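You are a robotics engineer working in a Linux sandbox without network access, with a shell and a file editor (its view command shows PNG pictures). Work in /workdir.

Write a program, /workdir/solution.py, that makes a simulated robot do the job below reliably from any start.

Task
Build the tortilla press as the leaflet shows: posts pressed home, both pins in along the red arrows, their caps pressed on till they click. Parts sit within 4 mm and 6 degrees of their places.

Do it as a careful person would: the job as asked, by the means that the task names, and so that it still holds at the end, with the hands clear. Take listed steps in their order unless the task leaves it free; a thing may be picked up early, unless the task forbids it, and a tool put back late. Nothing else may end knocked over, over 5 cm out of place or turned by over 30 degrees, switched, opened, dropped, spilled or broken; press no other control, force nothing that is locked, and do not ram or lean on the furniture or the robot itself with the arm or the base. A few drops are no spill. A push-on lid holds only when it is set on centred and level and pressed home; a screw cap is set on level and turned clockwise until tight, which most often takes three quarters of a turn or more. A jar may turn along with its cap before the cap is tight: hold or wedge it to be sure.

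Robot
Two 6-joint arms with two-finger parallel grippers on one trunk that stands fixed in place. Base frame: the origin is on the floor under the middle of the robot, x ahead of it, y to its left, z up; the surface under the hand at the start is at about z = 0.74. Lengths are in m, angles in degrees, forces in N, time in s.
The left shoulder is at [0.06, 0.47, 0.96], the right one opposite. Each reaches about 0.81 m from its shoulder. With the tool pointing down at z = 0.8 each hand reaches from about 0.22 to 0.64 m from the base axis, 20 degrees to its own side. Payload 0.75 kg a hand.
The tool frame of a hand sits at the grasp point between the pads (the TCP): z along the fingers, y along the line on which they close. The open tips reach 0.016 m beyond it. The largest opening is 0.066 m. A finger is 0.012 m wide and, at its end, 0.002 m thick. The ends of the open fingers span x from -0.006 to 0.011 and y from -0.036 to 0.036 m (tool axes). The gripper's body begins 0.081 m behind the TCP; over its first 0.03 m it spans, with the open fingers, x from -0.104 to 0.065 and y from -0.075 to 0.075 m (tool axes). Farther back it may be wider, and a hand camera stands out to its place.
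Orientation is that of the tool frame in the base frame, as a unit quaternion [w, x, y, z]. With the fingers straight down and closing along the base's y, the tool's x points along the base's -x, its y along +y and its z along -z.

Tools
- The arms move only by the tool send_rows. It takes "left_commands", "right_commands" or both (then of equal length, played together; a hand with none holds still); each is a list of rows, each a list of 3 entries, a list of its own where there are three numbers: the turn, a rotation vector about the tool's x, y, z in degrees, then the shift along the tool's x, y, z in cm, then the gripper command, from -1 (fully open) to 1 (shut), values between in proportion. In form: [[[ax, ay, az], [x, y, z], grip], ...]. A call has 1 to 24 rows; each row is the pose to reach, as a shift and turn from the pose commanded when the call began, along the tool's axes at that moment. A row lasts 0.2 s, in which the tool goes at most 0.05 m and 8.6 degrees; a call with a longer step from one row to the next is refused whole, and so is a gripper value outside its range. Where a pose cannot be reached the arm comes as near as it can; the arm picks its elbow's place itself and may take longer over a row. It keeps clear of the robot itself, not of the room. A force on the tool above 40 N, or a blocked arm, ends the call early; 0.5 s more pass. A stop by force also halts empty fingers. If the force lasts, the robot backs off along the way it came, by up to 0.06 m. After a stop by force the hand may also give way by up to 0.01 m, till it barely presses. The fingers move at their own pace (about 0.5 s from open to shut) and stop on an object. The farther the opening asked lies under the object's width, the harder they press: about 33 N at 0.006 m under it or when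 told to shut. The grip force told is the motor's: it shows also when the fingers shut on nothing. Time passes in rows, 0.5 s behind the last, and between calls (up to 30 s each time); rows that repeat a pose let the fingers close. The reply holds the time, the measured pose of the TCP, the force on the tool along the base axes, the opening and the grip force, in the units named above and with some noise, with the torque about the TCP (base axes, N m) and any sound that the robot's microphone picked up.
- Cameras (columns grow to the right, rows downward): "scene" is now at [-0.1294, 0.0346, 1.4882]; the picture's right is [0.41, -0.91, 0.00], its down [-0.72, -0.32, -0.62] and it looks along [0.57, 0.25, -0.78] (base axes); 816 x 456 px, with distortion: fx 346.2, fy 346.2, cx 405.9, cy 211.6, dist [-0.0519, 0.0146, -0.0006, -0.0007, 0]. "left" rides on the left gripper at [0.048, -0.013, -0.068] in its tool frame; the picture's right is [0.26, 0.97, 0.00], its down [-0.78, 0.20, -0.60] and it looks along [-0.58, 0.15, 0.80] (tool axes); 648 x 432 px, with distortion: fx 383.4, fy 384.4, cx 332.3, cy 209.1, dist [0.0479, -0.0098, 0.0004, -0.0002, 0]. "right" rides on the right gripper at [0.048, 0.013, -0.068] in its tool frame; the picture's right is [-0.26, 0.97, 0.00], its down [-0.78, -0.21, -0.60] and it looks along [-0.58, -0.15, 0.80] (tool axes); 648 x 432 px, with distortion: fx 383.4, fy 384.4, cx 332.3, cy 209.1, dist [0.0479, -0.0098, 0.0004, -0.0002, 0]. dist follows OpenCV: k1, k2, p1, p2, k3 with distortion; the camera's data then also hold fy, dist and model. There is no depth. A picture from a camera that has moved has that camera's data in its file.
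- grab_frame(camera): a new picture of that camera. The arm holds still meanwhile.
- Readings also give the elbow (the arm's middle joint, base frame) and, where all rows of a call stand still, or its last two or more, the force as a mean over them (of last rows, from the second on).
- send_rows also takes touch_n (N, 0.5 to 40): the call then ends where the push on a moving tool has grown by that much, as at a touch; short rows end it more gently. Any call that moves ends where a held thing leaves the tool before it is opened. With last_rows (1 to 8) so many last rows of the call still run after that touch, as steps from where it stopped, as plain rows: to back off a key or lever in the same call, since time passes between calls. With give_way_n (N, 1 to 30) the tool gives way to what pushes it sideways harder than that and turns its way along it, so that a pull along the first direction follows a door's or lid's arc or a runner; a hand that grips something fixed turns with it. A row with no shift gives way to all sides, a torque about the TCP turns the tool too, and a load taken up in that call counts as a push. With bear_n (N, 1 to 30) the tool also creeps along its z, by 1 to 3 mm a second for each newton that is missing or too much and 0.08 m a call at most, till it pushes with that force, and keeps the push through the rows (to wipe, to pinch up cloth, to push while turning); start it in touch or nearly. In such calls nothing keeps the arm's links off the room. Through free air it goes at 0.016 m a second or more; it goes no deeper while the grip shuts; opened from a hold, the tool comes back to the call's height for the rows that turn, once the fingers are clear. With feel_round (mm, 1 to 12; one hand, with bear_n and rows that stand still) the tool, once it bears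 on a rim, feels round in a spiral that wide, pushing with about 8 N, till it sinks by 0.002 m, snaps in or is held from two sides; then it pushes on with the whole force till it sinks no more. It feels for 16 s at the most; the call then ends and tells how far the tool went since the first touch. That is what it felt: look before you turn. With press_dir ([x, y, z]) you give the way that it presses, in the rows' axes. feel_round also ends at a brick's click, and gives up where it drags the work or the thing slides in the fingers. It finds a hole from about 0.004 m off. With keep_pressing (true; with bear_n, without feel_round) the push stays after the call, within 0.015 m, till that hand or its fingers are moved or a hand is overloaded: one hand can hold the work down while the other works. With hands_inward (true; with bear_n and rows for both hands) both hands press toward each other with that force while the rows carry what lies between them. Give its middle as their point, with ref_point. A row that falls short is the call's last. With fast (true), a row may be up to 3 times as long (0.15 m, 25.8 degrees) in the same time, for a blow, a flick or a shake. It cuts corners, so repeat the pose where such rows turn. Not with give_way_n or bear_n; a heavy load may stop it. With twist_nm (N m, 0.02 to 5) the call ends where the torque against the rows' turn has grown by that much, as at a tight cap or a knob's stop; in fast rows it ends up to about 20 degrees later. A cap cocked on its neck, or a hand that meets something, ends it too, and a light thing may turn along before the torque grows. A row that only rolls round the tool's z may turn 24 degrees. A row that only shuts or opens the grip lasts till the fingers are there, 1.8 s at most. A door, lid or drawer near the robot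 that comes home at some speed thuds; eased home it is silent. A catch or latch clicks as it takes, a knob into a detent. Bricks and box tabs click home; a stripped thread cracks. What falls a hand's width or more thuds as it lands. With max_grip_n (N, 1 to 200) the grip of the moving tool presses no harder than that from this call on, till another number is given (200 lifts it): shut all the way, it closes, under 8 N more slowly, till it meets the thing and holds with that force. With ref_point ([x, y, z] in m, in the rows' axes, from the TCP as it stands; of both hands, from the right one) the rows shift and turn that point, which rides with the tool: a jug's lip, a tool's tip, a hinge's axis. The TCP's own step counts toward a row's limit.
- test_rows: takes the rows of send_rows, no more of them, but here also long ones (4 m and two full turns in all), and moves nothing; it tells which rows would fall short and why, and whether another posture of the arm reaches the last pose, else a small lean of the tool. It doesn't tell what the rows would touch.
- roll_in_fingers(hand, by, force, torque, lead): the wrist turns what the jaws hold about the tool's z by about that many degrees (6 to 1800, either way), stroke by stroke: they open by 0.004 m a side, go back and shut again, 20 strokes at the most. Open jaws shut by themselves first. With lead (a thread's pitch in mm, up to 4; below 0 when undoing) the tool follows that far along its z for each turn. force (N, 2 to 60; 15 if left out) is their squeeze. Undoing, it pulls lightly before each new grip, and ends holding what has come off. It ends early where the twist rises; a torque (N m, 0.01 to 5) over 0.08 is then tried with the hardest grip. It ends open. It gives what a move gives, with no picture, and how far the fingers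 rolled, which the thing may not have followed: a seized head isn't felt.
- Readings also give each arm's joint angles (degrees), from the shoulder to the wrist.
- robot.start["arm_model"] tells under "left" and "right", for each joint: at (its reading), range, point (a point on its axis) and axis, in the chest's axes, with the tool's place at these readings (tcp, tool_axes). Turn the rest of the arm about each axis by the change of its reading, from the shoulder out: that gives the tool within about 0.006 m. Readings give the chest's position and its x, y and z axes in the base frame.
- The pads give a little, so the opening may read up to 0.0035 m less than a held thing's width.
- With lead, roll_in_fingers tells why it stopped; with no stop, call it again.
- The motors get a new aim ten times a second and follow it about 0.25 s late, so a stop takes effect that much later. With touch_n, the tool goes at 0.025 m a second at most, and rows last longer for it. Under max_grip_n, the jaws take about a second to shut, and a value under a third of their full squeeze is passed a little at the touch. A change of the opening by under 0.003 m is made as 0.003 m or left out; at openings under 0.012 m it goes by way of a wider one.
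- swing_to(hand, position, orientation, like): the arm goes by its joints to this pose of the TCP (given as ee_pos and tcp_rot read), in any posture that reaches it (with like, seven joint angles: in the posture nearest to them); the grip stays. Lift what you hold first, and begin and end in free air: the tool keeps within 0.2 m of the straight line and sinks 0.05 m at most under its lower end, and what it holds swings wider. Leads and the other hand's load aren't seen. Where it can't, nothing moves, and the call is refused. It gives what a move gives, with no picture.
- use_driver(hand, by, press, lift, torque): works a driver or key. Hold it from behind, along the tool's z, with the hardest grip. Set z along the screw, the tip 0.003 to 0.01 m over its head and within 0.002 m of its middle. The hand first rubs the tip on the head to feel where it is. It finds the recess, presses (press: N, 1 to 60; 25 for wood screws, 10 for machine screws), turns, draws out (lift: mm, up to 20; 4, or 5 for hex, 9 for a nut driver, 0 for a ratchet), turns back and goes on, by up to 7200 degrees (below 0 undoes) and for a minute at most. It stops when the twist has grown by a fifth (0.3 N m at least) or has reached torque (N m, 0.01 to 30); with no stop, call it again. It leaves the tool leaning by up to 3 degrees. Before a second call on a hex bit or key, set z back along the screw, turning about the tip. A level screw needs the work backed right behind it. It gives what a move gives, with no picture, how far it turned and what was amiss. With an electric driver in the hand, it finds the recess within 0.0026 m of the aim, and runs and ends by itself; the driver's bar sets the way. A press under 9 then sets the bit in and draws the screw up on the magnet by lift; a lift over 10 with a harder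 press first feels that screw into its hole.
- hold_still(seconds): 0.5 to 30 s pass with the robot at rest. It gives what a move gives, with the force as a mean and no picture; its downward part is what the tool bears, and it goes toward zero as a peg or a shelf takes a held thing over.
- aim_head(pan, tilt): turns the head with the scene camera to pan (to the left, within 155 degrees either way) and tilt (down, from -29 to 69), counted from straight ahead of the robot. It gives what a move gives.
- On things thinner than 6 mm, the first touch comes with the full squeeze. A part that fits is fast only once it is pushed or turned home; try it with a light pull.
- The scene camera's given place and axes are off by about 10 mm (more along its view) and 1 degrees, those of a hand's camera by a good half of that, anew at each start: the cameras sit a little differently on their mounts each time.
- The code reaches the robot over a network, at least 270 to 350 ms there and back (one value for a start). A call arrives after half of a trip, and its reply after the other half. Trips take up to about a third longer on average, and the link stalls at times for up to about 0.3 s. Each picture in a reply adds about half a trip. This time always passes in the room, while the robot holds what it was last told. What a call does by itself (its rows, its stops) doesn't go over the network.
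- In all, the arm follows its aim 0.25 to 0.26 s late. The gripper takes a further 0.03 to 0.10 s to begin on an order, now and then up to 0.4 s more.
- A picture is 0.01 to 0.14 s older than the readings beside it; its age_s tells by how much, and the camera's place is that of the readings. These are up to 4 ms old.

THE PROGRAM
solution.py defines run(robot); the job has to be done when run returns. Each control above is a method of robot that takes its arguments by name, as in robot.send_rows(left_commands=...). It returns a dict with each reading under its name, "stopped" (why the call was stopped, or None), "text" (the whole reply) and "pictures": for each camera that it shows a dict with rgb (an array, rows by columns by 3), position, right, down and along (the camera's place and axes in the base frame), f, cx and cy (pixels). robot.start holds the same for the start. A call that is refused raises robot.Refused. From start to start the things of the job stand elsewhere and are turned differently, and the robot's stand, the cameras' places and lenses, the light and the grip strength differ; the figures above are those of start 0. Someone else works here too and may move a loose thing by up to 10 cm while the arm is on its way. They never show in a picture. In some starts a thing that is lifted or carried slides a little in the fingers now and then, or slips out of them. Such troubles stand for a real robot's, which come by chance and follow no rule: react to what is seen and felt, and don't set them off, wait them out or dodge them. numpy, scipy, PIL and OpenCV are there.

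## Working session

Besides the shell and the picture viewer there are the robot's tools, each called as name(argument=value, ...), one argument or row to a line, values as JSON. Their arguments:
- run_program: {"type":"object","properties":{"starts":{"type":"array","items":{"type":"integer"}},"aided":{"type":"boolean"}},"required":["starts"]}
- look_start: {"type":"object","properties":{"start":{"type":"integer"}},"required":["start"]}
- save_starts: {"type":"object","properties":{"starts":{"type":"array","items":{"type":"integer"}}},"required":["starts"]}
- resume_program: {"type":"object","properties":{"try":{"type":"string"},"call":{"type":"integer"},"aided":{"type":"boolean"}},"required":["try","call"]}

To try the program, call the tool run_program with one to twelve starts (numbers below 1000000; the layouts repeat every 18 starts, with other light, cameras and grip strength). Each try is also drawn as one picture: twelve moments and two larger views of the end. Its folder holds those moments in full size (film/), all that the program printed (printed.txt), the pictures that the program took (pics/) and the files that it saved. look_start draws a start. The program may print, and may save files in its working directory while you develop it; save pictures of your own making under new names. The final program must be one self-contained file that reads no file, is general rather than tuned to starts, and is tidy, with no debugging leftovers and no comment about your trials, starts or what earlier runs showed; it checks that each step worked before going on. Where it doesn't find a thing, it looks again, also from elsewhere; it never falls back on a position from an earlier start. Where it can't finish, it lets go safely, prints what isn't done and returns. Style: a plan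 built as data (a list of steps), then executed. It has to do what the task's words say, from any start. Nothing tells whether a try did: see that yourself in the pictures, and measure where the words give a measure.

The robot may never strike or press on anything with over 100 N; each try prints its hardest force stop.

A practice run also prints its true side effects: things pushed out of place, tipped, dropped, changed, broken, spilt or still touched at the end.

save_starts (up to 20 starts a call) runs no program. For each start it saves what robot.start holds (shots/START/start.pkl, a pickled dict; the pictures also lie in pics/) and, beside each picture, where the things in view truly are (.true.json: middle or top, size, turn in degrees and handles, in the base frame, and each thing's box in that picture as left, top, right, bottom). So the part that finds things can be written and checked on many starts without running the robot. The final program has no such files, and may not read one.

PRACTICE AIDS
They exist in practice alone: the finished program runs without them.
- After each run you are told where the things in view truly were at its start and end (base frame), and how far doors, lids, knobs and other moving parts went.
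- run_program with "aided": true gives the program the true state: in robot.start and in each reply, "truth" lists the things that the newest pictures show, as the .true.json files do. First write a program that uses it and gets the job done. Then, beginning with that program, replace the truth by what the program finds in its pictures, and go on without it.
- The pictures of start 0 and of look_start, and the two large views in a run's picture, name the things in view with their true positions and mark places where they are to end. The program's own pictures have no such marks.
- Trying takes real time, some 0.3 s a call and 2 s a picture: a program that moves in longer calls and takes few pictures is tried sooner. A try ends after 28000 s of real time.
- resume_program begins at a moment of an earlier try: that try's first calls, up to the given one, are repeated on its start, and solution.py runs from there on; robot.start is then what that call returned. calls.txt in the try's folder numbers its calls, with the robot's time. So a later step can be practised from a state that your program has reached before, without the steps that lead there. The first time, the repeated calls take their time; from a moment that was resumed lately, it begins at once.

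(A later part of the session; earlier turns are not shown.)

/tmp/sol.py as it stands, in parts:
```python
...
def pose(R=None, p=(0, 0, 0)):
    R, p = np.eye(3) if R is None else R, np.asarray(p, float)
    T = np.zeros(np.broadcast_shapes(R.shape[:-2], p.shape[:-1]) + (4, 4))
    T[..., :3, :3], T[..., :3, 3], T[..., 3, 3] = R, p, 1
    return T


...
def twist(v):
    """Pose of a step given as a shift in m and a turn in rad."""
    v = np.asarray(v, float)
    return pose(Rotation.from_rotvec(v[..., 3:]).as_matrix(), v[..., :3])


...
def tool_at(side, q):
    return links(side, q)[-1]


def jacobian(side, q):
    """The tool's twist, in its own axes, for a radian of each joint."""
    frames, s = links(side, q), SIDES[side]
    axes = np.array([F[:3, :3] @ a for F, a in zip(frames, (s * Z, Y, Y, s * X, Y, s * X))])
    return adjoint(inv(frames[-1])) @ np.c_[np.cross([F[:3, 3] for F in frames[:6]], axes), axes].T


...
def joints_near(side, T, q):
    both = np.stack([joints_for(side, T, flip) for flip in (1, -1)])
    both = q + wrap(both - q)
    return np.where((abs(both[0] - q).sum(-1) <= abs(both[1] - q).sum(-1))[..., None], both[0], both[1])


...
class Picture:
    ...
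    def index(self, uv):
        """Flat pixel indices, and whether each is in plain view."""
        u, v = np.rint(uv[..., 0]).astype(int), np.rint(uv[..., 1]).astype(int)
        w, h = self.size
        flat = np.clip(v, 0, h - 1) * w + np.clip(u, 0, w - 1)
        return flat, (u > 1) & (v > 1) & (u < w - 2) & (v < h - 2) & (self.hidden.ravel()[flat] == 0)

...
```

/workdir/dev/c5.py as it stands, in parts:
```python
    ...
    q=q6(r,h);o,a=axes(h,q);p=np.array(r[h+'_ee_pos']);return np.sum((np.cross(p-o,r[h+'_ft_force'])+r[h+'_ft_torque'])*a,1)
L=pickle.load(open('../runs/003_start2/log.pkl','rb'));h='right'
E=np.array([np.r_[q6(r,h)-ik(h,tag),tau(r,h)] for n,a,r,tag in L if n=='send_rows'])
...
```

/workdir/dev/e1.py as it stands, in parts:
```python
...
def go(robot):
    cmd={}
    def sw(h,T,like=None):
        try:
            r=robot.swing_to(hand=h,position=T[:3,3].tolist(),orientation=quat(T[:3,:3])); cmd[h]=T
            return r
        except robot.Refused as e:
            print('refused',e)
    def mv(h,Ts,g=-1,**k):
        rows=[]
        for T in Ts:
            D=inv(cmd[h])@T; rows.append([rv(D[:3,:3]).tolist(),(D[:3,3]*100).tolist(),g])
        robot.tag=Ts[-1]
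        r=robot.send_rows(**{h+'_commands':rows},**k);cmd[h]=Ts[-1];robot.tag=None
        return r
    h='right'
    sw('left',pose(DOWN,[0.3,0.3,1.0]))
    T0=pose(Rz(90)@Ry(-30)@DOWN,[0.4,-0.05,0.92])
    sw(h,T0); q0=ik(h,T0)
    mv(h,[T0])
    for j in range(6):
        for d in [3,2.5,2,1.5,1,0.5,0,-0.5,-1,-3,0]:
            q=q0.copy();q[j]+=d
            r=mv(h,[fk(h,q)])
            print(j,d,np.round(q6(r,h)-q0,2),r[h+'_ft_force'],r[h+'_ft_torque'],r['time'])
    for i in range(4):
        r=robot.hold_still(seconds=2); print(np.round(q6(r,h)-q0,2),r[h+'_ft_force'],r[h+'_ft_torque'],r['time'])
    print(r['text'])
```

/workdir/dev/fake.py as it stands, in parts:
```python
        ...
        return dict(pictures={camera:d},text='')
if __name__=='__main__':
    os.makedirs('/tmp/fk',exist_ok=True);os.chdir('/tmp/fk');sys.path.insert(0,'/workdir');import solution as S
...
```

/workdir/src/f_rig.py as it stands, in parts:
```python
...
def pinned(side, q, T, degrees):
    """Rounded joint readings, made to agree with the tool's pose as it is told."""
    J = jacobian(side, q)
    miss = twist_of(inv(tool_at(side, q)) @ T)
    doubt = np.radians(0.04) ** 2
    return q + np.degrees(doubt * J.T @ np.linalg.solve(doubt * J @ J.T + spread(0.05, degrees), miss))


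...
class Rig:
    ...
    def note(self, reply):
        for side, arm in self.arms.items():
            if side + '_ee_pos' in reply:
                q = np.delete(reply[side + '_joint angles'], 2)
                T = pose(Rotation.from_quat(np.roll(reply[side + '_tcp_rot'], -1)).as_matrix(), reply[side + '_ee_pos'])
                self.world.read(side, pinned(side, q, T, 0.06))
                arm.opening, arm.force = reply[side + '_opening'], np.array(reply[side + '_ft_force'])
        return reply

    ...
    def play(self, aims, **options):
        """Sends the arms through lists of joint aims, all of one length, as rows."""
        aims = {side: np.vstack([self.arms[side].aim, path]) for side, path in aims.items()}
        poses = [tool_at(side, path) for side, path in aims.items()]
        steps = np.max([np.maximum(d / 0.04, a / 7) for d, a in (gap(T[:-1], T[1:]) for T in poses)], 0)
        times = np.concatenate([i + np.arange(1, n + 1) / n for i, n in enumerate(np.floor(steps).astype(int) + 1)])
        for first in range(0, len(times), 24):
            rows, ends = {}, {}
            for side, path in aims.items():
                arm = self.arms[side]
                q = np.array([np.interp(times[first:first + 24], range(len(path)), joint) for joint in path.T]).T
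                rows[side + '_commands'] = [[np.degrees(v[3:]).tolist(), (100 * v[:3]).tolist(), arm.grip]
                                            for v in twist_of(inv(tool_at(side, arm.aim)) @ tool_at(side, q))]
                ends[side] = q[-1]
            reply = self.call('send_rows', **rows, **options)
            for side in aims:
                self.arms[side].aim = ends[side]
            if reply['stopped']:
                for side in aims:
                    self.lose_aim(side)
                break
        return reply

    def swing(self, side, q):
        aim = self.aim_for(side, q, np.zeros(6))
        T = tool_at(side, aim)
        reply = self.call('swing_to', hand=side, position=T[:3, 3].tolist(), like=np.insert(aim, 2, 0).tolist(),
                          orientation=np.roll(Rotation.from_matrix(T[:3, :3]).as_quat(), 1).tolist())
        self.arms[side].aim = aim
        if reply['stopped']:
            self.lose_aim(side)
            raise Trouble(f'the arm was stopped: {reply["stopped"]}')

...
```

```bash
cd /workdir/runs; cut -c1-230 006_start2/log.txt | head -150
```

```text
base 0.358 ['base', 'plate', 'lever', 'pin 1', 'pin 2', 'short post 1', 'short post 2', 'tall post 1', 'tall post 2', 'cap 1', 'cap 2', 'rest']
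#2 left  base: True seen 419 share 0.99 surp 17.9 moved [12.9 26.   2.9 -0.1 -2.2  5.9]
#4 left  base: True seen 420 share 1.00 surp 9.1 moved [12.2  2.7  1.8 -0.1 -1.5 -0.1]
left [ 1.8025 -0.2663  0.9442 -3.9191  4.591  -4.6014]
best left 1 [ 16. -18. 125.  -0.  74.  16.] 0.05 0.85
#7 right base: True seen 385 share 1.00 surp 12.3 moved [-6.  26.7  4.   4.7 -0.9  7.1]
#9 right base: True seen 464 share 0.99 surp 8.9 moved [-2.  -0.6 -1.1 -1.2 -0.3  0.2]
right [ 0.2959 -0.4155  0.4048  3.4632 -0.7154  4.7502]
best right 1 [ 16. -18. 125.  -0.  74.  16.] 0.05 0.74
best right 1 [ 54.  41.  65.   1.  74. -36.] 0.05 0.79
swing [  1.2  -0.2 -10.7   0.5  -0.7   0.6]
  line 0 [ 0.7  1.5  0.7 -0.1  0.2 -0.2] [ 0.11 -0.11  0.35 -0.06 -0.07 -0.1 ]
  line 1 [ 0.6 -1.7 -0.4 -0.1  0.1  0.1] [-0.19  0.16 -0.38  0.02  0.35 -0.08]
  line 2 [ 0.7 -1.2  0.3 -0.1  0.   0.1] [-0.16  0.09 -0.1   0.04  0.07 -0.12]
  line 3 [ 0.5  0.   0.2  0.   0.  -0. ] [-0.01 -0.07  0.17 -0.07 -0.09  0.01]
  hold [ 0.2 -0.4 -0.7  0.1 -0.  -0. ]
  4mm [ 0.4  0.1 -2.4  0.2 -0.1 -0. ]
best right 1 [ 46.  52.  43.   8.  76. -45.] 0.05 0.23
swing [ -4.1   1.6 -12.    0.7  -0.3  -0.2]
  line 0 [-0.5  1.  -1.1 -0.3 -0.  -0.1] [ 0.02 -0.03 -0.18  0.19  0.4  -0.14]
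  line 1 [ 2.   1.2  4.8 -0.2  0.2  0.2] [ 0.02  0.17  0.64  0.02 -0.49  0.07]
  line 2 [-0.8  0.  -2.   0.2 -0.2  0. ] [ 0.03 -0.4   0.4  -0.01 -0.34  0.06]
  line 3 [-0.7 -2.3 -4.5  0.3 -0.1 -0. ] [-0.15 -0.14 -0.6  -0.1   0.48 -0.04]
  hold [-1.4 -2.5 -5.4  0.3 -0.2 -0.1]
  4mm [-1.5 -0.3 -0.5 -0.  -0.1 -0.1]
best right 2 [ 37.  43.  69.  44.  49. 103.] 0.05 0.37
swing [-7.7 -2.5  9.2  0.6 -0.7 -0.1]
  line 0 [-0.5  0.   0.  -0.1 -0.1 -0.1] [ 0.   -0.04  0.11 -0.07 -0.11 -0.13]
  line 1 [-1.4 -0.1  0.5 -0.2 -0.1  0.4] [ 0.   -0.03  0.3  -0.01 -0.31  0.23]
  line 2 [-1.3 -1.7  0.6  0.3 -0.1 -0.1] [ 0.03 -0.04  0.3   0.04  0.09 -0.23]
  line 3 [-0.8 -0.2  0.1 -0.1 -0.1 -0. ] [ 0.   -0.06  0.18 -0.07 -0.13 -0.04]
  hold [-0.6 -0.4 -0.2  0.  -0.1 -0. ]
  4mm [-0.6  0.1 -0.3 -0.2 -0.2  0.3]
best right 1 [ 66.  35.  76.   7.  57. -27.] 0.04 0.38
swing [ 1.7 -0.5  8.8 -0.3  0.5  0.6]
  line 0 [-1.3  1.  -0.6  0.  -0.2  0. ] [ 0.14 -0.05 -0.07  0.02 -0.05  0.17]
  line 1 [ 1.2  0.1  2.2 -0.   0.4 -0.1] [ 0.03  0.29 -0.1  -0.19  0.14  0.01]
  line 2 [-1.  -0.3 -0.3  0.2 -0.4 -0.1] [ 0.01 -0.11  0.15  0.03 -0.44 -0.08]
  line 3 [ 0.4 -0.2 -0.4  0.2  0.1  0.1] [ 0.03 -0.08  0.07 -0.25  0.02  0.33]
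  hold [-0.  -0.2 -1.   0.1  0.1  0.2]
  4mm [ 0.3  0.1  1.3 -0.  -0.  -0.1]
best right 2 [ 47.  45.  59.  20.  58. -51.] 0.05 0.24
swing [-4.6  2.  -9.8  0.6 -0.3 -0.3]
  line 0 [-2.1  2.8 -1.8 -0.4 -0.  -0.1] [ 0.18 -0.25 -0.02  0.18  0.49  0.05]
  line 1 [0.2 1.  1.5 0.  0.3 0.2] [ 0.18  0.13 -0.03 -0.33 -0.02  0.53]
  line 2 [ 0.5 -0.5  0.9  0.  -0.1 -0.1] [-0.07  0.1   0.03  0.17 -0.18 -0.35]
  line 3 [-0.2 -0.6 -0.   0.  -0.  -0.1] [-0.03  0.08 -0.16 -0.02  0.04 -0.08]
  hold [ 0.3 -0.4  0.1  0.   0.  -0.1]
  4mm [ 1.4  0.3  0.8 -0.1  0.2 -0.3]
best right 1 [ 55.  47.  53.   5.  73. -37.] 0.05 0.12
swing [-1.9 -1.1 -9.3  0.3 -1.2  0. ]
  line 0 [-0.2 -0.4 -1.2 -0.1  0.   0.2] [-0.06  0.02 -0.29  0.06  0.33  0.16]
  line 1 [-0.7 -1.3 -0.7  0.2 -0.1 -0.1] [-0.04  0.05 -0.25 -0.1  -0.05 -0.06]
  line 2 [ 1.1  0.5  1.1 -0.1  0.1  0. ] [-0.02 -0.03  0.29  0.06 -0.09 -0.03]
  line 3 [ 0.3  0.8  2.9 -0.3  0.2  0.1] [ 0.04  0.41 -0.24  0.07  0.15  0.06]
  hold [ 0.7  0.8  3.8 -0.2  0.2  0.1]
  4mm [-0.  -0.   0.9  0.1 -0.1  0.1]
best right 2 [ 54.  21. 107.  50.  28. -76.] 0.05 0.5
swing [ 2.9  1.   5.7 -0.8  0.6  0. ]
  line 0 [-1.9  0.2 -1.9 -0.  -0.2 -0.4] [-0.01 -0.33  0.01 -0.15  0.18 -0.13]
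  line 1 [-0.6 -0.7 -1.2  0.2 -0.1  0.2] [-0.03 -0.2   0.06 -0.13 -0.11  0.3 ]
  line 2 [-0.1  1.2 -0.8 -0.2  0.1 -0.2] [ 0.04 -0.18  0.1  -0.32  0.21  0.19]
  line 3 [ 1.9 -0.7  0.9 -0.   0.1  0.2] [-0.16  0.22  0.05  0.31  0.   -0.3 ]
  hold [ 1.6 -0.6  0.9 -0.   0.1  0.1]
  4mm [ 0.1 -0.9  0.4 -0.1  0.1  0.1]
best right 2 [ 45.  50.  53.  24.  58. 125.] 0.05 0.61
swing [ 7.3 -1.1 -9.4 -0.5  0.9 -0.9]
  line 0 [-0.7  0.4  1.9  0.2 -0.1 -0.2] [-0.04  0.49 -0.57  0.04  0.33 -0.2 ]
  line 1 [-0.9 -0.4  3.5 -0.1 -0.3  0.1] [ 0.18  0.45 -0.26 -0.32 -0.17  0.43]
  line 2 [-0.2 -1.4  1.9 -0.  -0.1 -0.1] [ 0.17  0.05  0.23 -0.04 -0.29  0.02]
  line 3 [ 2.6  1.3 -5.1 -0.   0.3 -0.2] [-0.17 -0.4  -0.24  0.15  0.46 -0.19]
  hold [ 4.3  2.  -6.3 -0.2  0.4 -0.3]
  4mm [ 4.1  1.4 -5.4 -0.4  0.3 -0.3]
best right 1 [ 54.  37.  72.   5.  65. -37.] 0.05 0.36
swing [ 1.3 -0.9  9.2 -0.6  0.3  0.6]
  line 0 [ 1.5  3.   1.1 -0.1  0.2 -0.2] [ 0.2  -0.28  0.78 -0.04 -0.3  -0.07]
  line 1 [ 1.2  1.1  0.6 -0.2  0.1  0.2] [-0.02 -0.09  0.31  0.16  0.02  0.13]
  line 2 [-1.3 -1.2  1.1  0.3 -0.2 -0.2] [ 0.04  0.25 -0.26 -0.13 -0.28 -0.08]
  line 3 [ 0.2 -0.7  1.6  0.2 -0.1  0.1] [-0.04  0.09  0.19 -0.04 -0.49  0.03]
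  hold [ 0.3 -0.5  1.2  0.1 -0.1  0.1]
  4mm [ 0.7  0.6 -0.5 -0.1  0.   0.1]
best right 2 [ 57.  32.  92.  51.  29. 107.] 0.05 0.34
swing [-6.9  0.7  6.1  0.5 -0.8 -0.1]
  line 0 [-0.2  0.5 -1.1  0.   0.3 -0.3] [-0.16 -0.16  0.3   0.92  0.01 -1.26]
  line 1 [-1.  -1.   0.2 -0.  -0.1  0.1] [ 0.08 -0.06  0.28  0.21 -0.19 -0.09]
  line 2 [-0.3 -1.3  0.2  0.1  0.1 -0.2] [ 0.08 -0.06  0.26  0.64 -0.09 -0.76]
  line 3 [-1.4 -0.1  0.6  0.1 -0.1 -0.2] [-0.07  0.12  0.06  0.21  0.1  -0.48]
  hold [-1.1  0.1  0.4  0.1 -0.  -0.2]
  4mm [ 0.3  1.3  0.2 -0.4  0.1  0. ]
best right 1 [ 49.  56.  37.  14.  72. -44.] 0.05 0.72
swing [ -5.3  -0.9 -12.4   0.9  -0.5   0.3]
  line 0 [ 2.1 -0.8 -0.6  0.1  0.6  0.3] [-0.03 -0.01 -0.09 -0.59  0.44  0.5 ]
  line 1 [ 2.4 -0.8  0.2  0.2  0.5  0.3] [-0.03 -0.07  0.2  -0.56  0.12  0.49]
  line 2 [-1.6 -0.4 -1.3  0.3 -0.  -0.1] [ 0.1   0.03 -0.41 -0.26  0.12  0.19]
  line 3 [-1.8 -1.4 -2.7  0.4 -0.3  0.1] [-0.02 -0.29  0.06 -0.07 -0.31  0.21]
  hold [-1.3 -1.2 -2.9  0.3 -0.3  0.2]
  4mm [ 1.5 -0.4  1.6 -0.   0.5  0.4]
best right 1 [ 52.  53.  42.   6.  77. 141.] 0.05 0.38
swing [-4.5 -0.1 12.3  0.8 -1.   0.1]
  line 0 [ 0.5  1.3  2.   0.2  0.  -0.2] [-0.11  0.72 -1.03  0.18  0.43 -0.32]
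  line 1 [-1.5 -0.2  4.2  0.1 -0.6  0.4] [ 0.07  0.67 -0.52 -0.33  0.4   0.57]
  line 2 [-0.2 -1.   0.6  0.1 -0.1  0.1] [ 0.07 -0.07  0.25 -0.01 -0.09  0.19]
  line 3 [ 1.7  0.3 -1.8 -0.3  0.2 -0.1] [ 0.08 -0.1  -0.16 -0.08 -0.09 -0.01]
  hold [ 1.  -0.1 -1.1 -0.2  0.1 -0.1]
  4mm [-1.   1.7 -3.4 -0.1  0.1 -0.2]
best right 2 [ 46.  45.  66.  38.  46. -65.] 0.05 0.43
swing [ 7.1  1.7  7.6 -0.6  0.5  0.6]
  line 0 [ 0.2  1.4 -1.4 -0.   0.   0.5] [ 0.03 -0.43  0.63  0.13 -0.13  0.34]
  line 1 [ 0.4  1.1 -1.  -0.1  0.3 -0.2] [ 0.06 -0.24  0.21 -0.45  0.17  0.24]
  line 2 [-2.5 -1.7  1.9  0.1 -0.4 -0. ] [ 0.04  0.58 -0.99  0.22  0.06  0.03]
  line 3 [-1.2 -0.3 -1.   0.3 -0.2 -0.1] [ 0.05 -0.27  0.3   0.13 -0.43 -0.17]
  hold [-1.   0.3 -1.3  0.2 -0.1 -0.1]
  4mm [ 0.3 -0.6 -1.5  0.2  0.1 -0.1]
[[ 0.03   -0.0305 -0.1139 -0.1299  0.1427  0.1423]
 [ 0.1287 -0.1034  0.0679 -0.4867  0.0785 -0.0448]
 [-0.0288  0.0018 -0.4477  0.0537  0.3971  0.5192]]
```

```bash
cd /workdir/runs; cut -c1-250 006_start11/log.txt; cut -c1-250 006_start8/log.txt | head -40;  cut -c1-250 006_start4/log.txt | head -20
```

```text
base 0.512 ['base', 'plate', 'lever', 'pin 1', 'pin 2', 'short post 1', 'short post 2', 'tall post 1', 'tall post 2', 'cap 1', 'cap 2', 'rest']
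best left 1 [ 16. -18. 125.  -0.  74.  16.] 0.05 0.74
#3 right base: True seen 399 share 1.00 surp 1.2 moved [-2.   3.6  0.9 -0.7  1.5 -2.8]
#5 right base: True seen 569 share 0.95 surp 1.3 moved [0.3 0.1 0.6 0.2 0.6 0.4]
best right 10 [  65.   55.   54.  -31.   63. -100.] 0.025 0.35
#8 right base: True seen 321 share 0.99 surp 1.3 moved [-0.4 -1.  -1.3 -0.1 -0.1  0.4]
#14 right base: True seen 275 share 0.94 surp 0.5 moved [ 0.3  0.1  0.1 -0.  -0.1  0.1]
#15 t=25.9 in p [0.3977 0.0376 0.7847] q-aim [ 0.24  1.38 -0.3   0.08  0.56 -0.3 ] F [-1.1, 1.7, 7.0] tau [ 0.97 -4.13 -2.25 -0.47 -0.05 -0.01] op 0.0482 0.9
[ 3.2 -3.  -6.7  0.3  0.3 -0.1]
#16 t=27.6 shut p [0.3978 0.0357 0.7847] q-aim [ 0.22  1.21  0.09 -0.15  0.65 -0.02] F [-3.4, -4.6, 5.3] tau [ 0.24 -2.24 -0.11 -0.11  0.86 -0.06] op 0.037 33.4
#17 TEXT right hand out of reach, approached as far as the arm can: row 6 (row 6: the arm would meet the robot's body; short by 0.004 m and 0.0 degrees)
#17 t=29.7 drag p [0.3476 0.0447 0.7815] q-aim [-3.58  1.19 -0.23 -2.24  0.31 -0.43] F [17.0, 3.9, 0.3] tau [-7.62 -1.81 -2.88 -2.69 -0.95 -0.01] op 0.0372 33.1
#18 t=32.2 drag p [0.3228 0.0434 0.7864] q-aim [-6.75  0.33  0.2  -1.21 -0.01 -2.36] F [25.7, 7.0, -1.7] tau [-10.79  -0.97  -3.36  -2.54  -1.81  -0.55] op 0.0372 33.1
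#19 TEXT right hand out of reach, approached as far as the arm can: row 2 (row 2: the arm would meet the robot's body; short by 0.006 m and 0.0 degrees)
#19 t=33.5 drag p [0.319  0.0404 0.7854] q-aim [-12.12   0.17   0.5   -0.59  -1.93  -6.39] F [29.2, 11.4, 0.8] tau [-11.58  -3.3   -5.7   -2.6   -2.78  -0.33] op 0.0375 33.3
#22 right base: True seen 392 share 0.99 surp 7.9 moved [-6.   8.6 -0.5  0.1 -0.1  2.9]
#25 right base: True seen 492 share 0.99 surp 2.3 moved [ 1.4 -0.8 -0.7  0.1 -0.2 -0. ]
[438.2  33.7 740.   -0.   -0.  -93.3]
tall post 1 [ True False  True False  True False  True False  True False  True False] [ 8  9 10 11  8  9 10 11] [-0.0092 -0.0092 -0.0057 -0.0057 -0.0092 -0.0092 -0.0057 -0.0057]
tall post 2 [ True False  True False  True False  True False  True False  True False] [ 0  1  2  3  4  5  6  7  8  9 10 11  0  1  2  3  4  5  6  7  8  9 10 11] [ 0.0009  0.0009  0.0056  0.0056  0.      0.      0.0061  0.0061 -0.0005 -0.0005 -0.0057 -
best right 12 [ 26.  48.  69. -16.  36.  29.] 0.026 0.44
#29 right tall post 2: True seen 208 share 0.96 surp 0.8 moved [-0.8  2.4  1.3 -0.3  0.1 -0. ]
#33 right tall post 2: True seen 271 share 0.86 surp 3.4 moved [ 0.3 -0.5 -0.9 -0.1 -0.1 -0.2]
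#34 t=57.6 shut p [ 0.6362 -0.2256  0.76  ] q-aim [-0.01  1.75  0.29  0.32  0.29 -0.33] F [-0.6, -1.6, 0.1] tau [-0.72  0.06  0.25 -0.07  0.12  0.  ] op 0.0312 32.9
#36 right tall post 2: True seen 200 share 0.92 surp 0.2 moved [ 0.7  0.5 -0.2 -0.4  0.1 -0.2]
in hand [-1.1 -0.   0.6  0.  -0.   0.6]
best right 2 [ 54.  34.  98. 104.  29.  56.] 0.025 0.48
#39 right base: True seen 189 share 0.99 surp 0.9 moved [-1.4  0.3  0.6 -0.1  0.1  0.2]
#39 right tall post 2: True seen 200 share 0.83 surp 0.2 moved [-0.1 -0.  -0.2  0.2  0.  -0.1]
#46 left  base: True seen 389 share 0.84 surp 8.6 moved [-5.9 20.1 10.3 -2.2 -3.8  3.9]
#46 left  tall post 2: True seen 172 share 0.69 surp 20.9 moved [-0.  -0.4  2.9  0.   1.1  0.2]
settle 0.0020367205464905565
#51 left  base: True seen 431 share 0.82 surp 14.5 moved [ 1.1  1.   0.9  0.3 -0.2 -0.1]
#51 left  tall post 2: True seen 165 share 0.69 surp 2.2 moved [-0.6  0.4  0.1  0.   0.2  0. ]
rel [ 0.1 -1.5 22.5 -0.3 -0.1  0.4]
#52 t=89.1 h0.016 p [0.3283 0.0596 0.8478] q-aim [ 0.06  1.4   0.32  0.02 -0.15 -0.16] F [0.4, 2.1, -0.9] tau [ 0.32  0.44 -0.16 -0.04 -0.18 -0.03] op 0.0312 33.2
rel [-0.3 -0.4 17.1  0.1  0.1  0. ]
#53 t=91.0 h0.01 p [0.3282 0.0593 0.8397] q-aim [-0.03  1.68  0.25 -0.06  0.1  -0.13] F [-1.0, -0.3, -0.8] tau [ 0.37  0.53  0.5  -0.08 -0.01  0.02] op 0.0312 32.9
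rel [ 0.1 -0.6  9.1 -0.1  0.   0.1]
#54 t=92.9 h0.004 p [0.3286 0.0597 0.8351] q-aim [ 0.03  1.52  0.26  0.14 -0.11 -0.14] F [0.9, 2.4, -1.7] tau [ 0.16  0.7  -0.18  0.03 -0.17 -0.  ] op 0.0312 32.8
rel [-0.4 -0.2  4.4 -0.1  0.1 -0.1]
#55 t=94.8 h-0.002 p [0.3284 0.0602 0.833 ] q-aim [ 0.08  1.05  0.26 -0.48 -0.24  0.51] F [0.3, -0.4, 0.7] tau [-0.23 -0.49 -0.3   0.04  0.08 -0.05] op 0.0312 33.1
rel [-1.  -0.3  2.3  0.   0.2 -0. ]
#56 left  base: True seen 402 share 0.81 surp 4.3 moved [ 0.7  0.2  0.4 -0.  -0.4 -0. ]
#56 left  tall post 2: True seen 134 share 0.68 surp 0.6 moved [ 0.5  0.1 -0.6 -0.   0.6 -0.3]
rel [-0.6 -0.2  1.7  0.   0.9 -0.3]
#57 TEXT heard: snap
#57 t=97.1 F5 p [0.3279 0.0596 0.8316] q-aim [ 0.02  0.19 -0.4   0.34  0.86  0.88] F [-0.1, -0.8, 9.8] tau [ 0.07 -5.63 -3.16  0.72  1.44  0.19] op 0.0312 33.8
#58 left  base: True seen 413 share 0.78 surp 2.1 moved [ 0.3  0.2  0.1 -0.  -0.3 -0. ]
#58 left  tall post 2: True seen 113 share 0.75 surp 0.7 moved [-0.7  0.3 -0.1  0.2  1.2 -0.1]
rel [ 0.4 -0.1  0.2  0.3  0.8  0.1]
#62 left  base: True seen 419 share 0.76 surp 0.9 moved [ 0.1 -0.1  0.1 -0.  -0.3 -0. ]
#62 left  tall post 2: True seen 141 share 0.82 surp 0.3 moved [-0.  -0.2 -0.5 -0.4  0.3  0.3]
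rel [ 0.2 -0.3  0.   0.   1.3  0.4]
best left 1 [ 16. -18. 125.  -0.  74.  16.] 0.05 0.5
short post 1 [ True False  True False  True False  True False  True False  True False] [ 0  1  2  3  4  5  6  7  8  9 10 11  0  1  2  3  4  5  6  7  8  9 10 11] [-0.0013 -0.0013 -0.0013 -0.0013 -0.0046 -0.0046 -0.0042 -0.0042 -0.0113 -0.0113 -0.0057 
short post 2 [False False False False False False False False False False False False] [] []
base 0.498 ['base', 'plate', 'lever', 'pin 1', 'pin 2', 'short post 1', 'short post 2', 'tall post 1', 'tall post 2', 'cap 1', 'cap 2', 'rest']
best left 1 [ 16. -18. 125.  -0.  74.  16.] 0.05 0.98
#3 right base: True seen 377 share 0.99 surp 1.8 moved [-5.   0.7  5.8 -0.8  2.2 -1.3]
#5 right base: True seen 479 share 1.00 surp 4.7 moved [-0.8 -0.9  2.5  0.4  0.3 -0.3]
best right 12 [51. 42. 72.  0. 66. 55.] 0.028 0.14
#8 right base: True seen 567 share 0.94 surp 2.8 moved [-0.4  0.3  1.3  0.4 -0.  -0.1]
#14 right base: True seen 531 share 0.90 surp 8.2 moved [-1.   0.2  0.6  0.4  0.6  0.1]
#15 t=23.4 in p [ 0.3838 -0.0644  0.7804] q-aim [-0.09  1.34  0.11  0.02  0.29  0.02] F [0.7, -0.2, 1.8] tau [-0.38 -1.05 -0.64 -0.16 -0.13  0.03] op 0.0482 0.6
[-0.4 -0.  -2.2  0.  -0.1  0.1]
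#16 t=25.2 shut p [ 0.3842 -0.0645  0.7805] q-aim [-0.13  1.33  0.11 -0.01  0.26 -0.09] F [0.6, 0.7, -0.8] tau [-0.04  0.09 -0.27 -0.19 -0.35  0.01] op 0.0371 32.8
#17 t=27.8 drag p [ 0.3177 -0.0488  0.7809] q-aim [-1.71  0.86  0.08 -1.08 -0.33  0.36] F [8.5, -2.5, 1.9] tau [-4.37 -1.48 -1.47 -1.53 -0.67  0.1 ] op 0.0371 33.3
#18 t=29.9 drag p [ 0.2613 -0.0386  0.7788] q-aim [-1.1   1.01  0.25 -0.8  -0.26  0.81] F [3.7, -5.0, 0.6] tau [-2.87 -0.23  0.47 -0.91  0.04  0.22] op 0.0371 32.6
#19 TEXT right hand out of reach, approached as far as the arm can: row 6 (row 6: the arm would meet the robot's body; short by 0.007 m and 1.0 degrees)
#19 t=31.9 drag p [ 0.2074 -0.0286  0.7783] q-aim [-0.78  1.11  0.2  -0.41 -0.26  0.35] F [6.8, 5.7, -2.8] tau [-2.33 -0.15 -2.35 -0.64 -1.67  0.12] op 0.0371 33.2
#22 right base: True seen 234 share 0.96 surp 2.9 moved [ 0.6  0.5 -0.8  0.4  0.2 -0.4]
#25 right base: True seen 380 share 0.96 surp 1.4 moved [-0.1 -0.5 -0.3  0.2  0.3 -0. ]
[317.6 -35.3 739.9   0.1  -0.  -93.6]
tall post 1 [ True False  True False  True False  True False False  True False  True] [ 0  1  2  3  4  5  6  7  8  9 10 11  0  1  2  3  4  5  6  7  8  9 10 11] [ 0.0009  0.0009  0.0056  0.0056  0.      0.      0.0061  0.0061 -0.0005 -0.0005 -0.0057 -
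best right 12 [ 8. 48. 69. 34. 56. 94.] 0.03 0.62
#28 right tall post 1: True seen 235 share 0.94 surp 2.3 moved [-0.9  2.2  3.6  0.  -0.1 -0.2]
#32 right tall post 1: True seen 289 share 0.90 surp 3.6 moved [ 0.6 -0.6  0.3 -0.1 -0.  -0.6]
#33 t=52.5 shut p [ 0.6063 -0.3029  0.7576] q-aim [-0.01  1.81  0.15 -0.22  0.19  0.01] F [3.1, 2.2, -0.2] tau [ 0.74 -0.44 -0.94  0.36 -0.35  0.02] op 0.0311 33.1
#35 right tall post 1: True seen 226 share 0.86 surp 1.0 moved [-0.1  1.1 -1.5 -0.8  0.7  0.8]
in hand [ 2.2 -0.4 -1.4 -1.2 -0.5  0.5]
best right 2 [ 61.  13. 139. -38. -35.  18.] -0.001 10.87
#36 REFUSED swing_to it found no way there; nothing moved
Traceback (most recent call last):
  File "solution.py", line 834, in call
    return self.note(getattr(self.robot, control)(**arguments))
                     ~~~~~~~~~~~~~~~~~~~~~~~~~~~~^^^^^^^^^^^^^
  File "solution.py", line 1075, in f
    try: r = getattr(s.r, n)(**k)
             ~~~~~~~~~~~~~~~^^^^^
Refused: it found no way there; nothing moved

base 0.42 ['base', 'plate', 'lever', 'pin 1', 'pin 2', 'short post 1', 'short post 2', 'tall post 1', 'tall post 2', 'cap 1', 'cap 2', 'rest']
#2 left  base: True seen 576 share 0.97 surp 2.5 moved [-10.7  -2.9  -5.4  -3.    0.1   2.6]
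#4 left  base: True seen 457 share 1.00 surp 3.2 moved [ 3.   2.3  1.6 -0.2 -0.3 -0. ]
best left 1 [ 16. -18. 125.  -0.  74.  16.] 0.05 0.88
#7 right base: True seen 364 share 0.99 surp 1.0 moved [ 3.9 -3.1 -1.7 -1.6 -0.3 -2.1]
#9 right base: True seen 429 share 0.99 surp 1.2 moved [ 0.1 -0.  -1.1 -0.2 -0.   0.1]
best right 1 [ 16. -18. 125.  -0.  74.  16.] 0.05 0.65
best right 2 [ 51.  33.  86.   0.  61. -39.] 0.04 0.66
best left 17 [ 43.  36.  91.  74.  58. -16.] -0.016 10.66
#18 REFUSED swing_to it found no way there; nothing moved
Traceback (most recent call last):
  File "solution.py", line 834, in call
    return self.note(getattr(self.robot, control)(**arguments))
                     ~~~~~~~~~~~~~~~~~~~~~~~~~~~~^^^^^^^^^^^^^
  File "solution.py", line 1075, in f
    try: r = getattr(s.r, n)(**k)
             ~~~~~~~~~~~~~~~^^^^^
```

View /workdir/runs/006_start11/film.png

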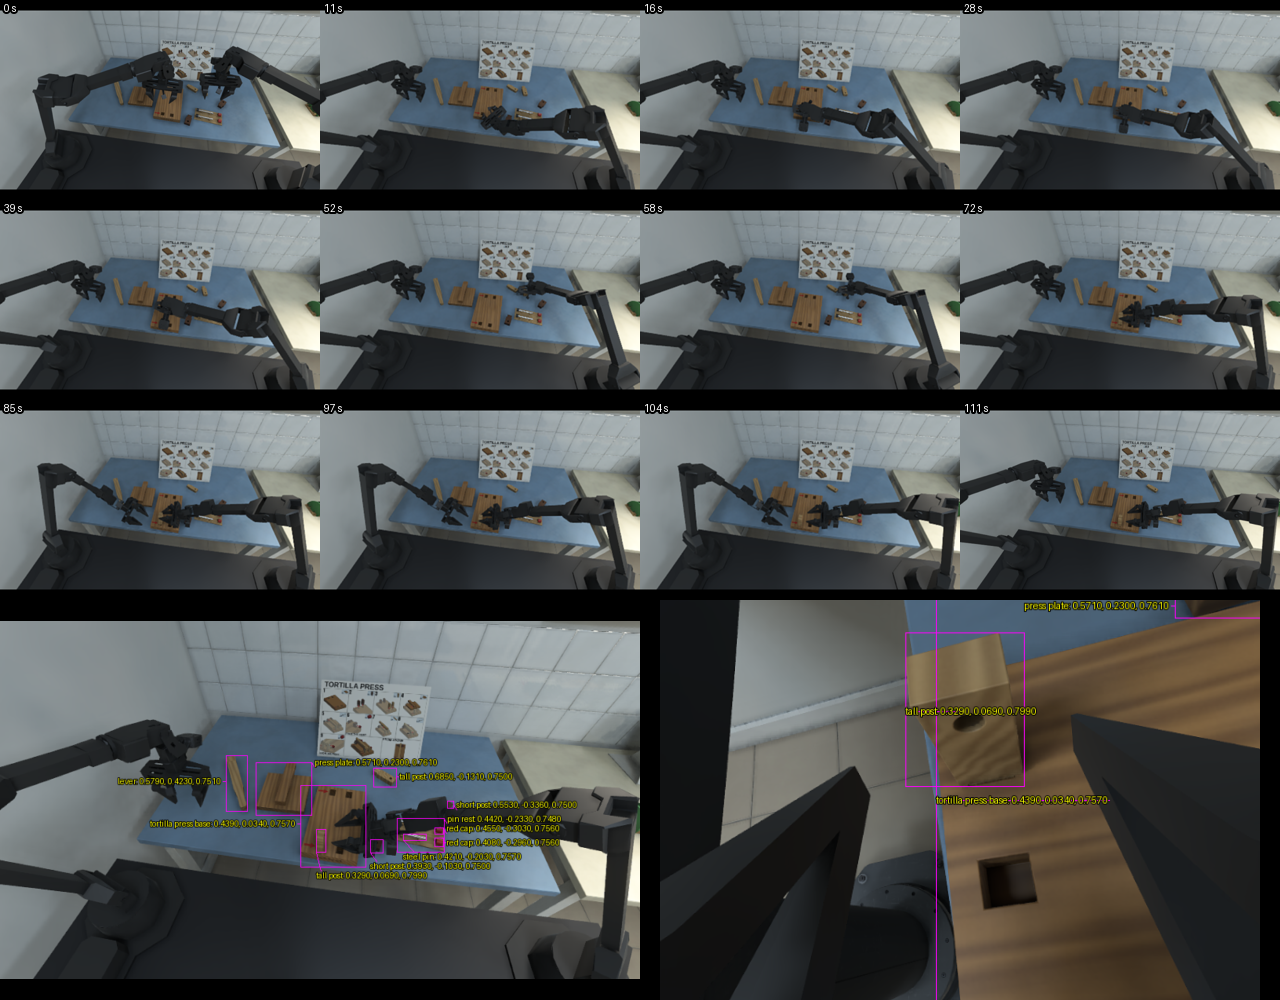

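```bash
cd /workdir/src; cat > /tmp/an.py <<'E'
import sys,pickle;sys.path.insert(0,'/workdir/src')
from f_rig import *
np.set_printoptions(suppress=True,linewidth=220,precision=2)
def readq(r,h):
    T=pose(Rotation.from_quat(np.roll(r[h+'_tcp_rot'],-1)).as_matrix(),r[h+'_ee_pos']);return pinned(h,np.delete(r[h+'_joint angles'],2),T,.06)
def tau(r,h):
    q=readq(r,h);R=tool_at(h,q)[:3,:3];return jacobian(h,q).T@np.r_[R.T@r[h+'_ft_force'],R.T@r[h+'_ft_torque']]
def series(run,h):
    L=pickle.load(open(f'/workdir/runs/{run}/log.pkl','rb'));out=[];cmd=None;last=L[0][2]
    for k,(n,a,r,tag) in enumerate(L):
        if isinstance(r,str) or h+'_ee_pos' not in r: continue
        aims=None
        if n=='swing_to' and a['hand']==h:
            T=pose(Rotation.from_quat(np.roll(a['orientation'],-1)).as_matrix(),a['position']);cmd=joints_near(h,T,readq(r,h));aims=cmd[None]
        if n=='send_rows' and h+'_commands' in a and cmd is not None:
            T=tool_at(h,cmd);aims=[]
            for x,p,g in a[h+'_commands']: cmd=joints_near(h,T@twist(np.r_[np.array(p)/100,np.radians(x)]),cmd);aims.append(cmd)
            aims=np.array(aims)
        if cmd is not None: out.append(dict(k=k,n=n,aims=aims,cmd=cmd,q0=readq(last,h),q=readq(r,h),t0=last['time'],t=r['time'],tau=tau(r,h),r=r))
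        last=r
    return out
if __name__=='__main__':
    S=series('003_start2','right')
    for s in S[:75]:
        print(s['k'],s['n'][:4],round(s['t']-s['t0'],1),'dcmd',s['cmd']-(S[max(S.index(s)-1,0)]['cmd']) if 0 else '', 'dq',s['q']-s['q0'],'e',s['q']-s['cmd'])
E
python3 /tmp/an.py; cat ../dev/e1.py | head -40
```

```text
2 swin 2.3 dcmd  dq [ 10.59  20.33   3.33  27.5  -41.82 -93.26] e [-0.08  0.26 -0.17 -0.64  0.44  0.51]
3 send 1.1 dcmd  dq [ 0.    0.02  0.1   0.18 -0.17 -0.13] e [-0.07  0.27 -0.07 -0.46  0.27  0.37]
4 send 1.0 dcmd  dq [ 2.78  0.08  0.09  0.17 -0.14 -0.41] e [-0.29  0.35  0.03 -0.29  0.13 -0.03]
5 send 1.0 dcmd  dq [-0.2   0.08  0.02  0.03  0.01 -0.19] e [ 0.01  0.44  0.05 -0.26  0.14 -0.22]
6 send 1.0 dcmd  dq [-0.47  0.03  0.03  0.03 -0.05 -0.09] e [ 0.05  0.47  0.08 -0.23  0.09 -0.31]
7 send 1.1 dcmd  dq [-0.39 -0.    0.04 -0.01 -0.06  0.19] e [ 0.15  0.47  0.12 -0.24  0.03 -0.12]
8 send 1.0 dcmd  dq [-0.68  0.03  0.04  0.02  0.03 -0.05] e [-0.03  0.49  0.17 -0.22  0.05 -0.17]
9 send 1.0 dcmd  dq [-0.48 -0.01  0.02 -0.02 -0.05 -0.02] e [-0.01  0.48  0.19 -0.24 -0.   -0.19]
10 send 1.1 dcmd  dq [-0.45 -0.03  0.06  0.08  0.06 -0.02] e [ 0.03  0.45  0.25 -0.15  0.06 -0.21]
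11 send 1.0 dcmd  dq [-0.47  0.06 -0.02  0.   -0.04  0.  ] e [ 0.06  0.51  0.23 -0.15  0.02 -0.21]
12 send 1.0 dcmd  dq [-0.58 -0.03  0.01 -0.01  0.12 -0.01] e [-0.02  0.48  0.24 -0.16  0.14 -0.22]
13 send 1.1 dcmd  dq [-1.95 -0.    0.02  0.01  0.01 -0.01] e [ 0.03  0.48  0.26 -0.15  0.16 -0.23]
14 send 1.0 dcmd  dq [ 2.72  0.09 -0.09 -0.01 -0.01  0.1 ] e [-0.25  0.57  0.17 -0.16  0.15 -0.13]
15 send 1.1 dcmd  dq [ 0.05  2.73 -0.03 -0.1  -0.01  0.03] e [-0.2   0.3   0.13 -0.25  0.14 -0.1 ]
16 send 1.0 dcmd  dq [ 0.13  0.05  0.03 -0.1   0.04  0.07] e [-0.07  0.85  0.16 -0.36  0.18 -0.02]
17 send 1.1 dcmd  dq [ 0.01  0.01 -0.    0.12  0.   -0.09] e [-0.07  1.36  0.16 -0.24  0.18 -0.11]
18 send 1.0 dcmd  dq [ 0.   -0.03 -0.   -0.03  0.34  0.09] e [-0.06  1.83  0.16 -0.26  0.52 -0.02]
19 send 1.0 dcmd  dq [-0.05 -0.02 -0.03  0.18 -0.   -0.32] e [-0.11  2.31  0.13 -0.08  0.52 -0.34]
20 send 1.0 dcmd  dq [-0.01 -0.12 -0.07 -0.06 -0.38  0.04] e [-0.13  2.69  0.06 -0.14  0.14 -0.3 ]
21 send 1.0 dcmd  dq [ 0.   -0.49  0.07 -0.11 -0.03  0.4 ] e [-0.12  2.69  0.13 -0.26  0.11  0.09]
22 send 1.1 dcmd  dq [ 0.02 -0.26 -0.   -0.04  0.02 -0.03] e [-0.11  2.93  0.12 -0.3   0.12  0.07]
23 send 1.0 dcmd  dq [ 0.01 -0.33 -0.06 -0.16  0.12  0.02] e [-0.1   3.1   0.06 -0.46  0.24  0.09]
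24 send 1.0 dcmd  dq [ 0.   -2.05 -0.05  0.18 -0.01 -0.22] e [-0.1   3.05  0.01 -0.28  0.24 -0.14]
25 send 1.1 dcmd  dq [ 0.02  0.46  0.09  0.15 -0.37 -0.16] e [-0.08  0.51  0.1  -0.13 -0.13 -0.3 ]
26 send 1.0 dcmd  dq [ 0.02  0.28  3.03 -0.11  0.07  0.08] e [-0.06  0.79  0.13 -0.25 -0.06 -0.22]
27 send 1.0 dcmd  dq [ 0.01 -0.04  0.24  0.1   0.15  0.08] e [-0.05  0.75  0.87 -0.14  0.09 -0.14]
28 send 1.1 dcmd  dq [-0.02  0.02 -0.33  0.06 -0.05 -0.01] e [-0.07  0.78  1.04 -0.08  0.04 -0.14]
29 send 1.1 dcmd  dq [ 0.04 -0.02 -0.48 -0.07 -0.07 -0.  ] e [-0.03  0.76  1.06 -0.15 -0.03 -0.14]
30 send 1.2 dcmd  dq [-0.01  0.06 -0.81  0.01  0.08  0.02] e [-0.05  0.82  0.75 -0.15  0.06 -0.12]
31 send 1.0 dcmd  dq [ 0.   -0.03 -0.6  -0.05  0.17 -0.03] e [-0.05  0.79  0.64 -0.19  0.22 -0.15]
32 send 1.0 dcmd  dq [-0.   -0.   -0.4   0.02  0.03 -0.07] e [-0.05  0.79  0.74 -0.17  0.26 -0.22]
33 send 1.0 dcmd  dq [-0.01  0.04 -0.22  0.02 -0.45  0.19] e [-0.05  0.83  1.02 -0.15 -0.19 -0.03]
34 send 1.0 dcmd  dq [ 0.01  0.   -0.55 -0.11 -0.04  0.1 ] e [-0.04  0.83  0.97 -0.26 -0.24  0.07]
35 send 1.0 dcmd  dq [-0.01 -0.01 -2.12 -0.08  0.07  0.03] e [-0.05  0.82  0.86 -0.34 -0.17  0.1 ]
36 send 1.0 dcmd  dq [-0.01  0.03  2.01  0.06  0.05 -0.22] e [-0.06  0.85 -0.13 -0.28 -0.12 -0.12]
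37 send 1.1 dcmd  dq [-0.02 -0.02  0.23  3.04 -0.05 -0.3 ] e [-0.09  0.83  0.1  -0.25 -0.17 -0.41]
38 send 1.0 dcmd  dq [-0.01  0.01  0.05 -0.31  0.24  0.18] e [-0.09  0.84  0.15 -0.06  0.07 -0.23]
39 send 1.1 dcmd  dq [ 0.01  0.01 -0.   -0.58 -0.02  0.11] e [-0.08  0.85  0.14 -0.14  0.05 -0.12]
40 send 1.0 dcmd  dq [ 0.01  0.03 -0.01 -0.63  0.    0.2 ] e [-0.07  0.88  0.13 -0.28  0.05  0.08]
41 send 1.3 dcmd  dq [ 0.    0.02  0.11 -0.57 -0.1   0.12] e [-0.07  0.91  0.24 -0.35 -0.05  0.2 ]
42 send 1.0 dcmd  dq [-0.02  0.01  0.02  0.    0.08 -0.53] e [-0.08  0.92  0.26  0.15  0.03 -0.33]
43 send 1.0 dcmd  dq [ 0.02  0.01 -0.   -0.71  0.09  0.31] e [-0.07  0.93  0.26 -0.06  0.12 -0.02]
44 send 1.2 dcmd  dq [-0.01 -0.01  0.01 -0.77 -0.2   0.03] e [-0.07  0.92  0.27 -0.34 -0.08  0.01]
45 send 1.1 dcmd  dq [-0.04  0.01 -0.02 -0.04  0.02 -0.04] e [-0.12  0.93  0.25  0.12 -0.05 -0.03]
46 send 1.1 dcmd  dq [-0.02  0.01 -0.01 -2.09  0.21 -0.17] e [-0.14  0.93  0.24  0.04  0.16 -0.21]
47 send 1.0 dcmd  dq [ 0.04 -0.01 -0.04  2.11  0.08  0.29] e [-0.1   0.93  0.2  -0.85  0.24  0.09]
48 send 1.1 dcmd  dq [ 0.03  0.01 -0.02  0.48  2.64  0.01] e [-0.07  0.94  0.18 -0.37 -0.11  0.09]
49 send 1.0 dcmd  dq [-0.02  0.02 -0.04  0.19 -0.03 -0.32] e [-0.08  0.96  0.14 -0.18  0.36 -0.22]
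50 send 1.0 dcmd  dq [ 0.01 -0.01 -0.   -0.3  -0.38  0.38] e [-0.08  0.95  0.14 -0.48  0.48  0.16]
51 send 1.1 dcmd  dq [ 0.02  0.02 -0.    0.03 -0.61  0.01] e [-0.06  0.96  0.14 -0.45  0.37  0.17]
52 send 1.0 dcmd  dq [ 0.01 -0.    0.01  0.12 -0.52 -0.17] e [-0.04  0.96  0.15 -0.34  0.35 -0.  ]
53 send 1.2 dcmd  dq [-0.02  0.02  0.04  0.19 -0.77 -0.01] e [-0.06  0.97  0.18 -0.14  0.08 -0.02]
54 send 1.0 dcmd  dq [ 0.04 -0.   -0.01 -0.22 -0.32  0.02] e [-0.02  0.97  0.17 -0.36  0.26  0.01]
55 send 1.1 dcmd  dq [ 0.01  0.01  0.05  0.19 -0.71 -0.03] e [-0.01  0.98  0.22 -0.17  0.05 -0.02]
56 send 1.0 dcmd  dq [ 0.    0.01  0.01 -0.17 -0.11  0.02] e [-0.01  0.98  0.23 -0.34  0.45  0.  ]
57 send 1.0 dcmd  dq [ 0.01  0.01  0.01 -0.13 -2.21  0.06] e [-0.    0.99  0.24 -0.47  0.24  0.07]
58 send 1.1 dcmd  dq [ 0.01 -0.03  0.08  0.03  2.49  0.04] e [ 0.01  0.97  0.32 -0.43 -0.27  0.11]
59 send 1.0 dcmd  dq [-0.02  0.02  0.01 -0.01  0.2   2.77] e [-0.01  0.98  0.33 -0.45 -0.06 -0.12]
60 send 1.0 dcmd  dq [-0.   -0.    0.1   0.19 -0.03 -0.5 ] e [-0.02  0.98  0.42 -0.26 -0.09 -0.12]
61 send 1.1 dcmd  dq [-0.   -0.01  0.05 -0.   -0.05 -0.  ] e [-0.02  0.96  0.47 -0.26 -0.15  0.38]
62 send 1.0 dcmd  dq [ 0.03  0.02  0.01  0.01  0.02 -0.42] e [ 0.01  0.98  0.48 -0.26 -0.13  0.46]
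63 send 1.1 dcmd  dq [-0.01  0.    0.02 -0.   -0.   -0.77] e [ 0.    0.98  0.49 -0.26 -0.13  0.19]
64 send 1.0 dcmd  dq [ 0.01  0.01 -0.   -0.02 -0.01 -0.52] e [ 0.01  0.99  0.49 -0.28 -0.14  0.17]
65 send 1.0 dcmd  dq [-0.01  0.01  0.01  0.01  0.01 -0.48] e [-0.    0.99  0.5  -0.28 -0.12  0.19]
66 send 1.0 dcmd  dq [ 0.02  0.   -0.   -0.17 -0.01 -0.21] e [ 0.02  1.    0.5  -0.45 -0.14  0.49]
67 send 1.1 dcmd  dq [-0.   -0.01 -0.01 -0.07 -0.01 -0.47] e [ 0.02  0.99  0.49 -0.52 -0.15  0.52]
68 send 1.1 dcmd  dq [ 0.    0.02 -0.02  0.28  0.11 -2.13] e [ 0.02  1.    0.46 -0.25 -0.04  0.39]
69 send 1.0 dcmd  dq [ 0.   -0.   -0.02  0.01  0.08  2.51] e [ 0.02  1.    0.45 -0.23  0.03 -0.1 ]
70 hold 2.8 dcmd  dq [ 0.    0.01 -0.1  -0.02  0.02  0.08] e [ 0.03  1.01  0.35 -0.25  0.05 -0.02]
71 hold 2.8 dcmd  dq [ 0.    0.03 -0.09  0.01  0.01  0.02] e [ 0.03  1.04  0.26 -0.24  0.06  0.  ]
72 hold 2.9 dcmd  dq [-0.    0.02 -0.06  0.02  0.04  0.02] e [ 0.03  1.06  0.2  -0.22  0.1   0.03]
73 hold 2.9 dcmd  dq [ 0.    0.02 -0.05 -0.02  0.03  0.08] e [ 0.03  1.08  0.15 -0.24  0.13  0.11]
def run(robot):
    robot=Rec(robot)
    try: go(robot)
    finally: robot.save()
def go(robot):
    cmd={}
    def sw(h,T,like=None):
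        try:
            r=robot.swing_to(hand=h,position=T[:3,3].tolist(),orientation=quat(T[:3,:3])); cmd[h]=T
            return r
        except robot.Refused as e:
            print('refused',e)
    def mv(h,Ts,g=-1,**k):
        rows=[]
        for T in Ts:
            D=inv(cmd[h])@T; rows.append([rv(D[:3,:3]).tolist(),(D[:3,3]*100).tolist(),g])
        robot.tag=Ts[-1]
        r=robot.send_rows(**{h+'_commands':rows},**k);cmd[h]=Ts[-1];robot.tag=None
        return r
    h='right'
    sw('left',pose(DOWN,[0.3,0.3,1.0]))
    T0=pose(Rz(90)@Ry(-30)@DOWN,[0.4,-0.05,0.92])
    sw(h,T0); q0=ik(h,T0)
    mv(h,[T0])
    for j in range(6):
        for d in [3,2.5,2,1.5,1,0.5,0,-0.5,-1,-3,0]:
            q=q0.copy();q[j]+=d
            r=mv(h,[fk(h,q)])
            print(j,d,np.round(q6(r,h)-q0,2),r[h+'_ft_force'],r[h+'_ft_torque'],r['time'])
    for i in range(4):
        r=robot.hold_still(seconds=2); print(np.round(q6(r,h)-q0,2),r[h+'_ft_force'],r[h+'_ft_torque'],r['time'])
    print(r['text'])
```

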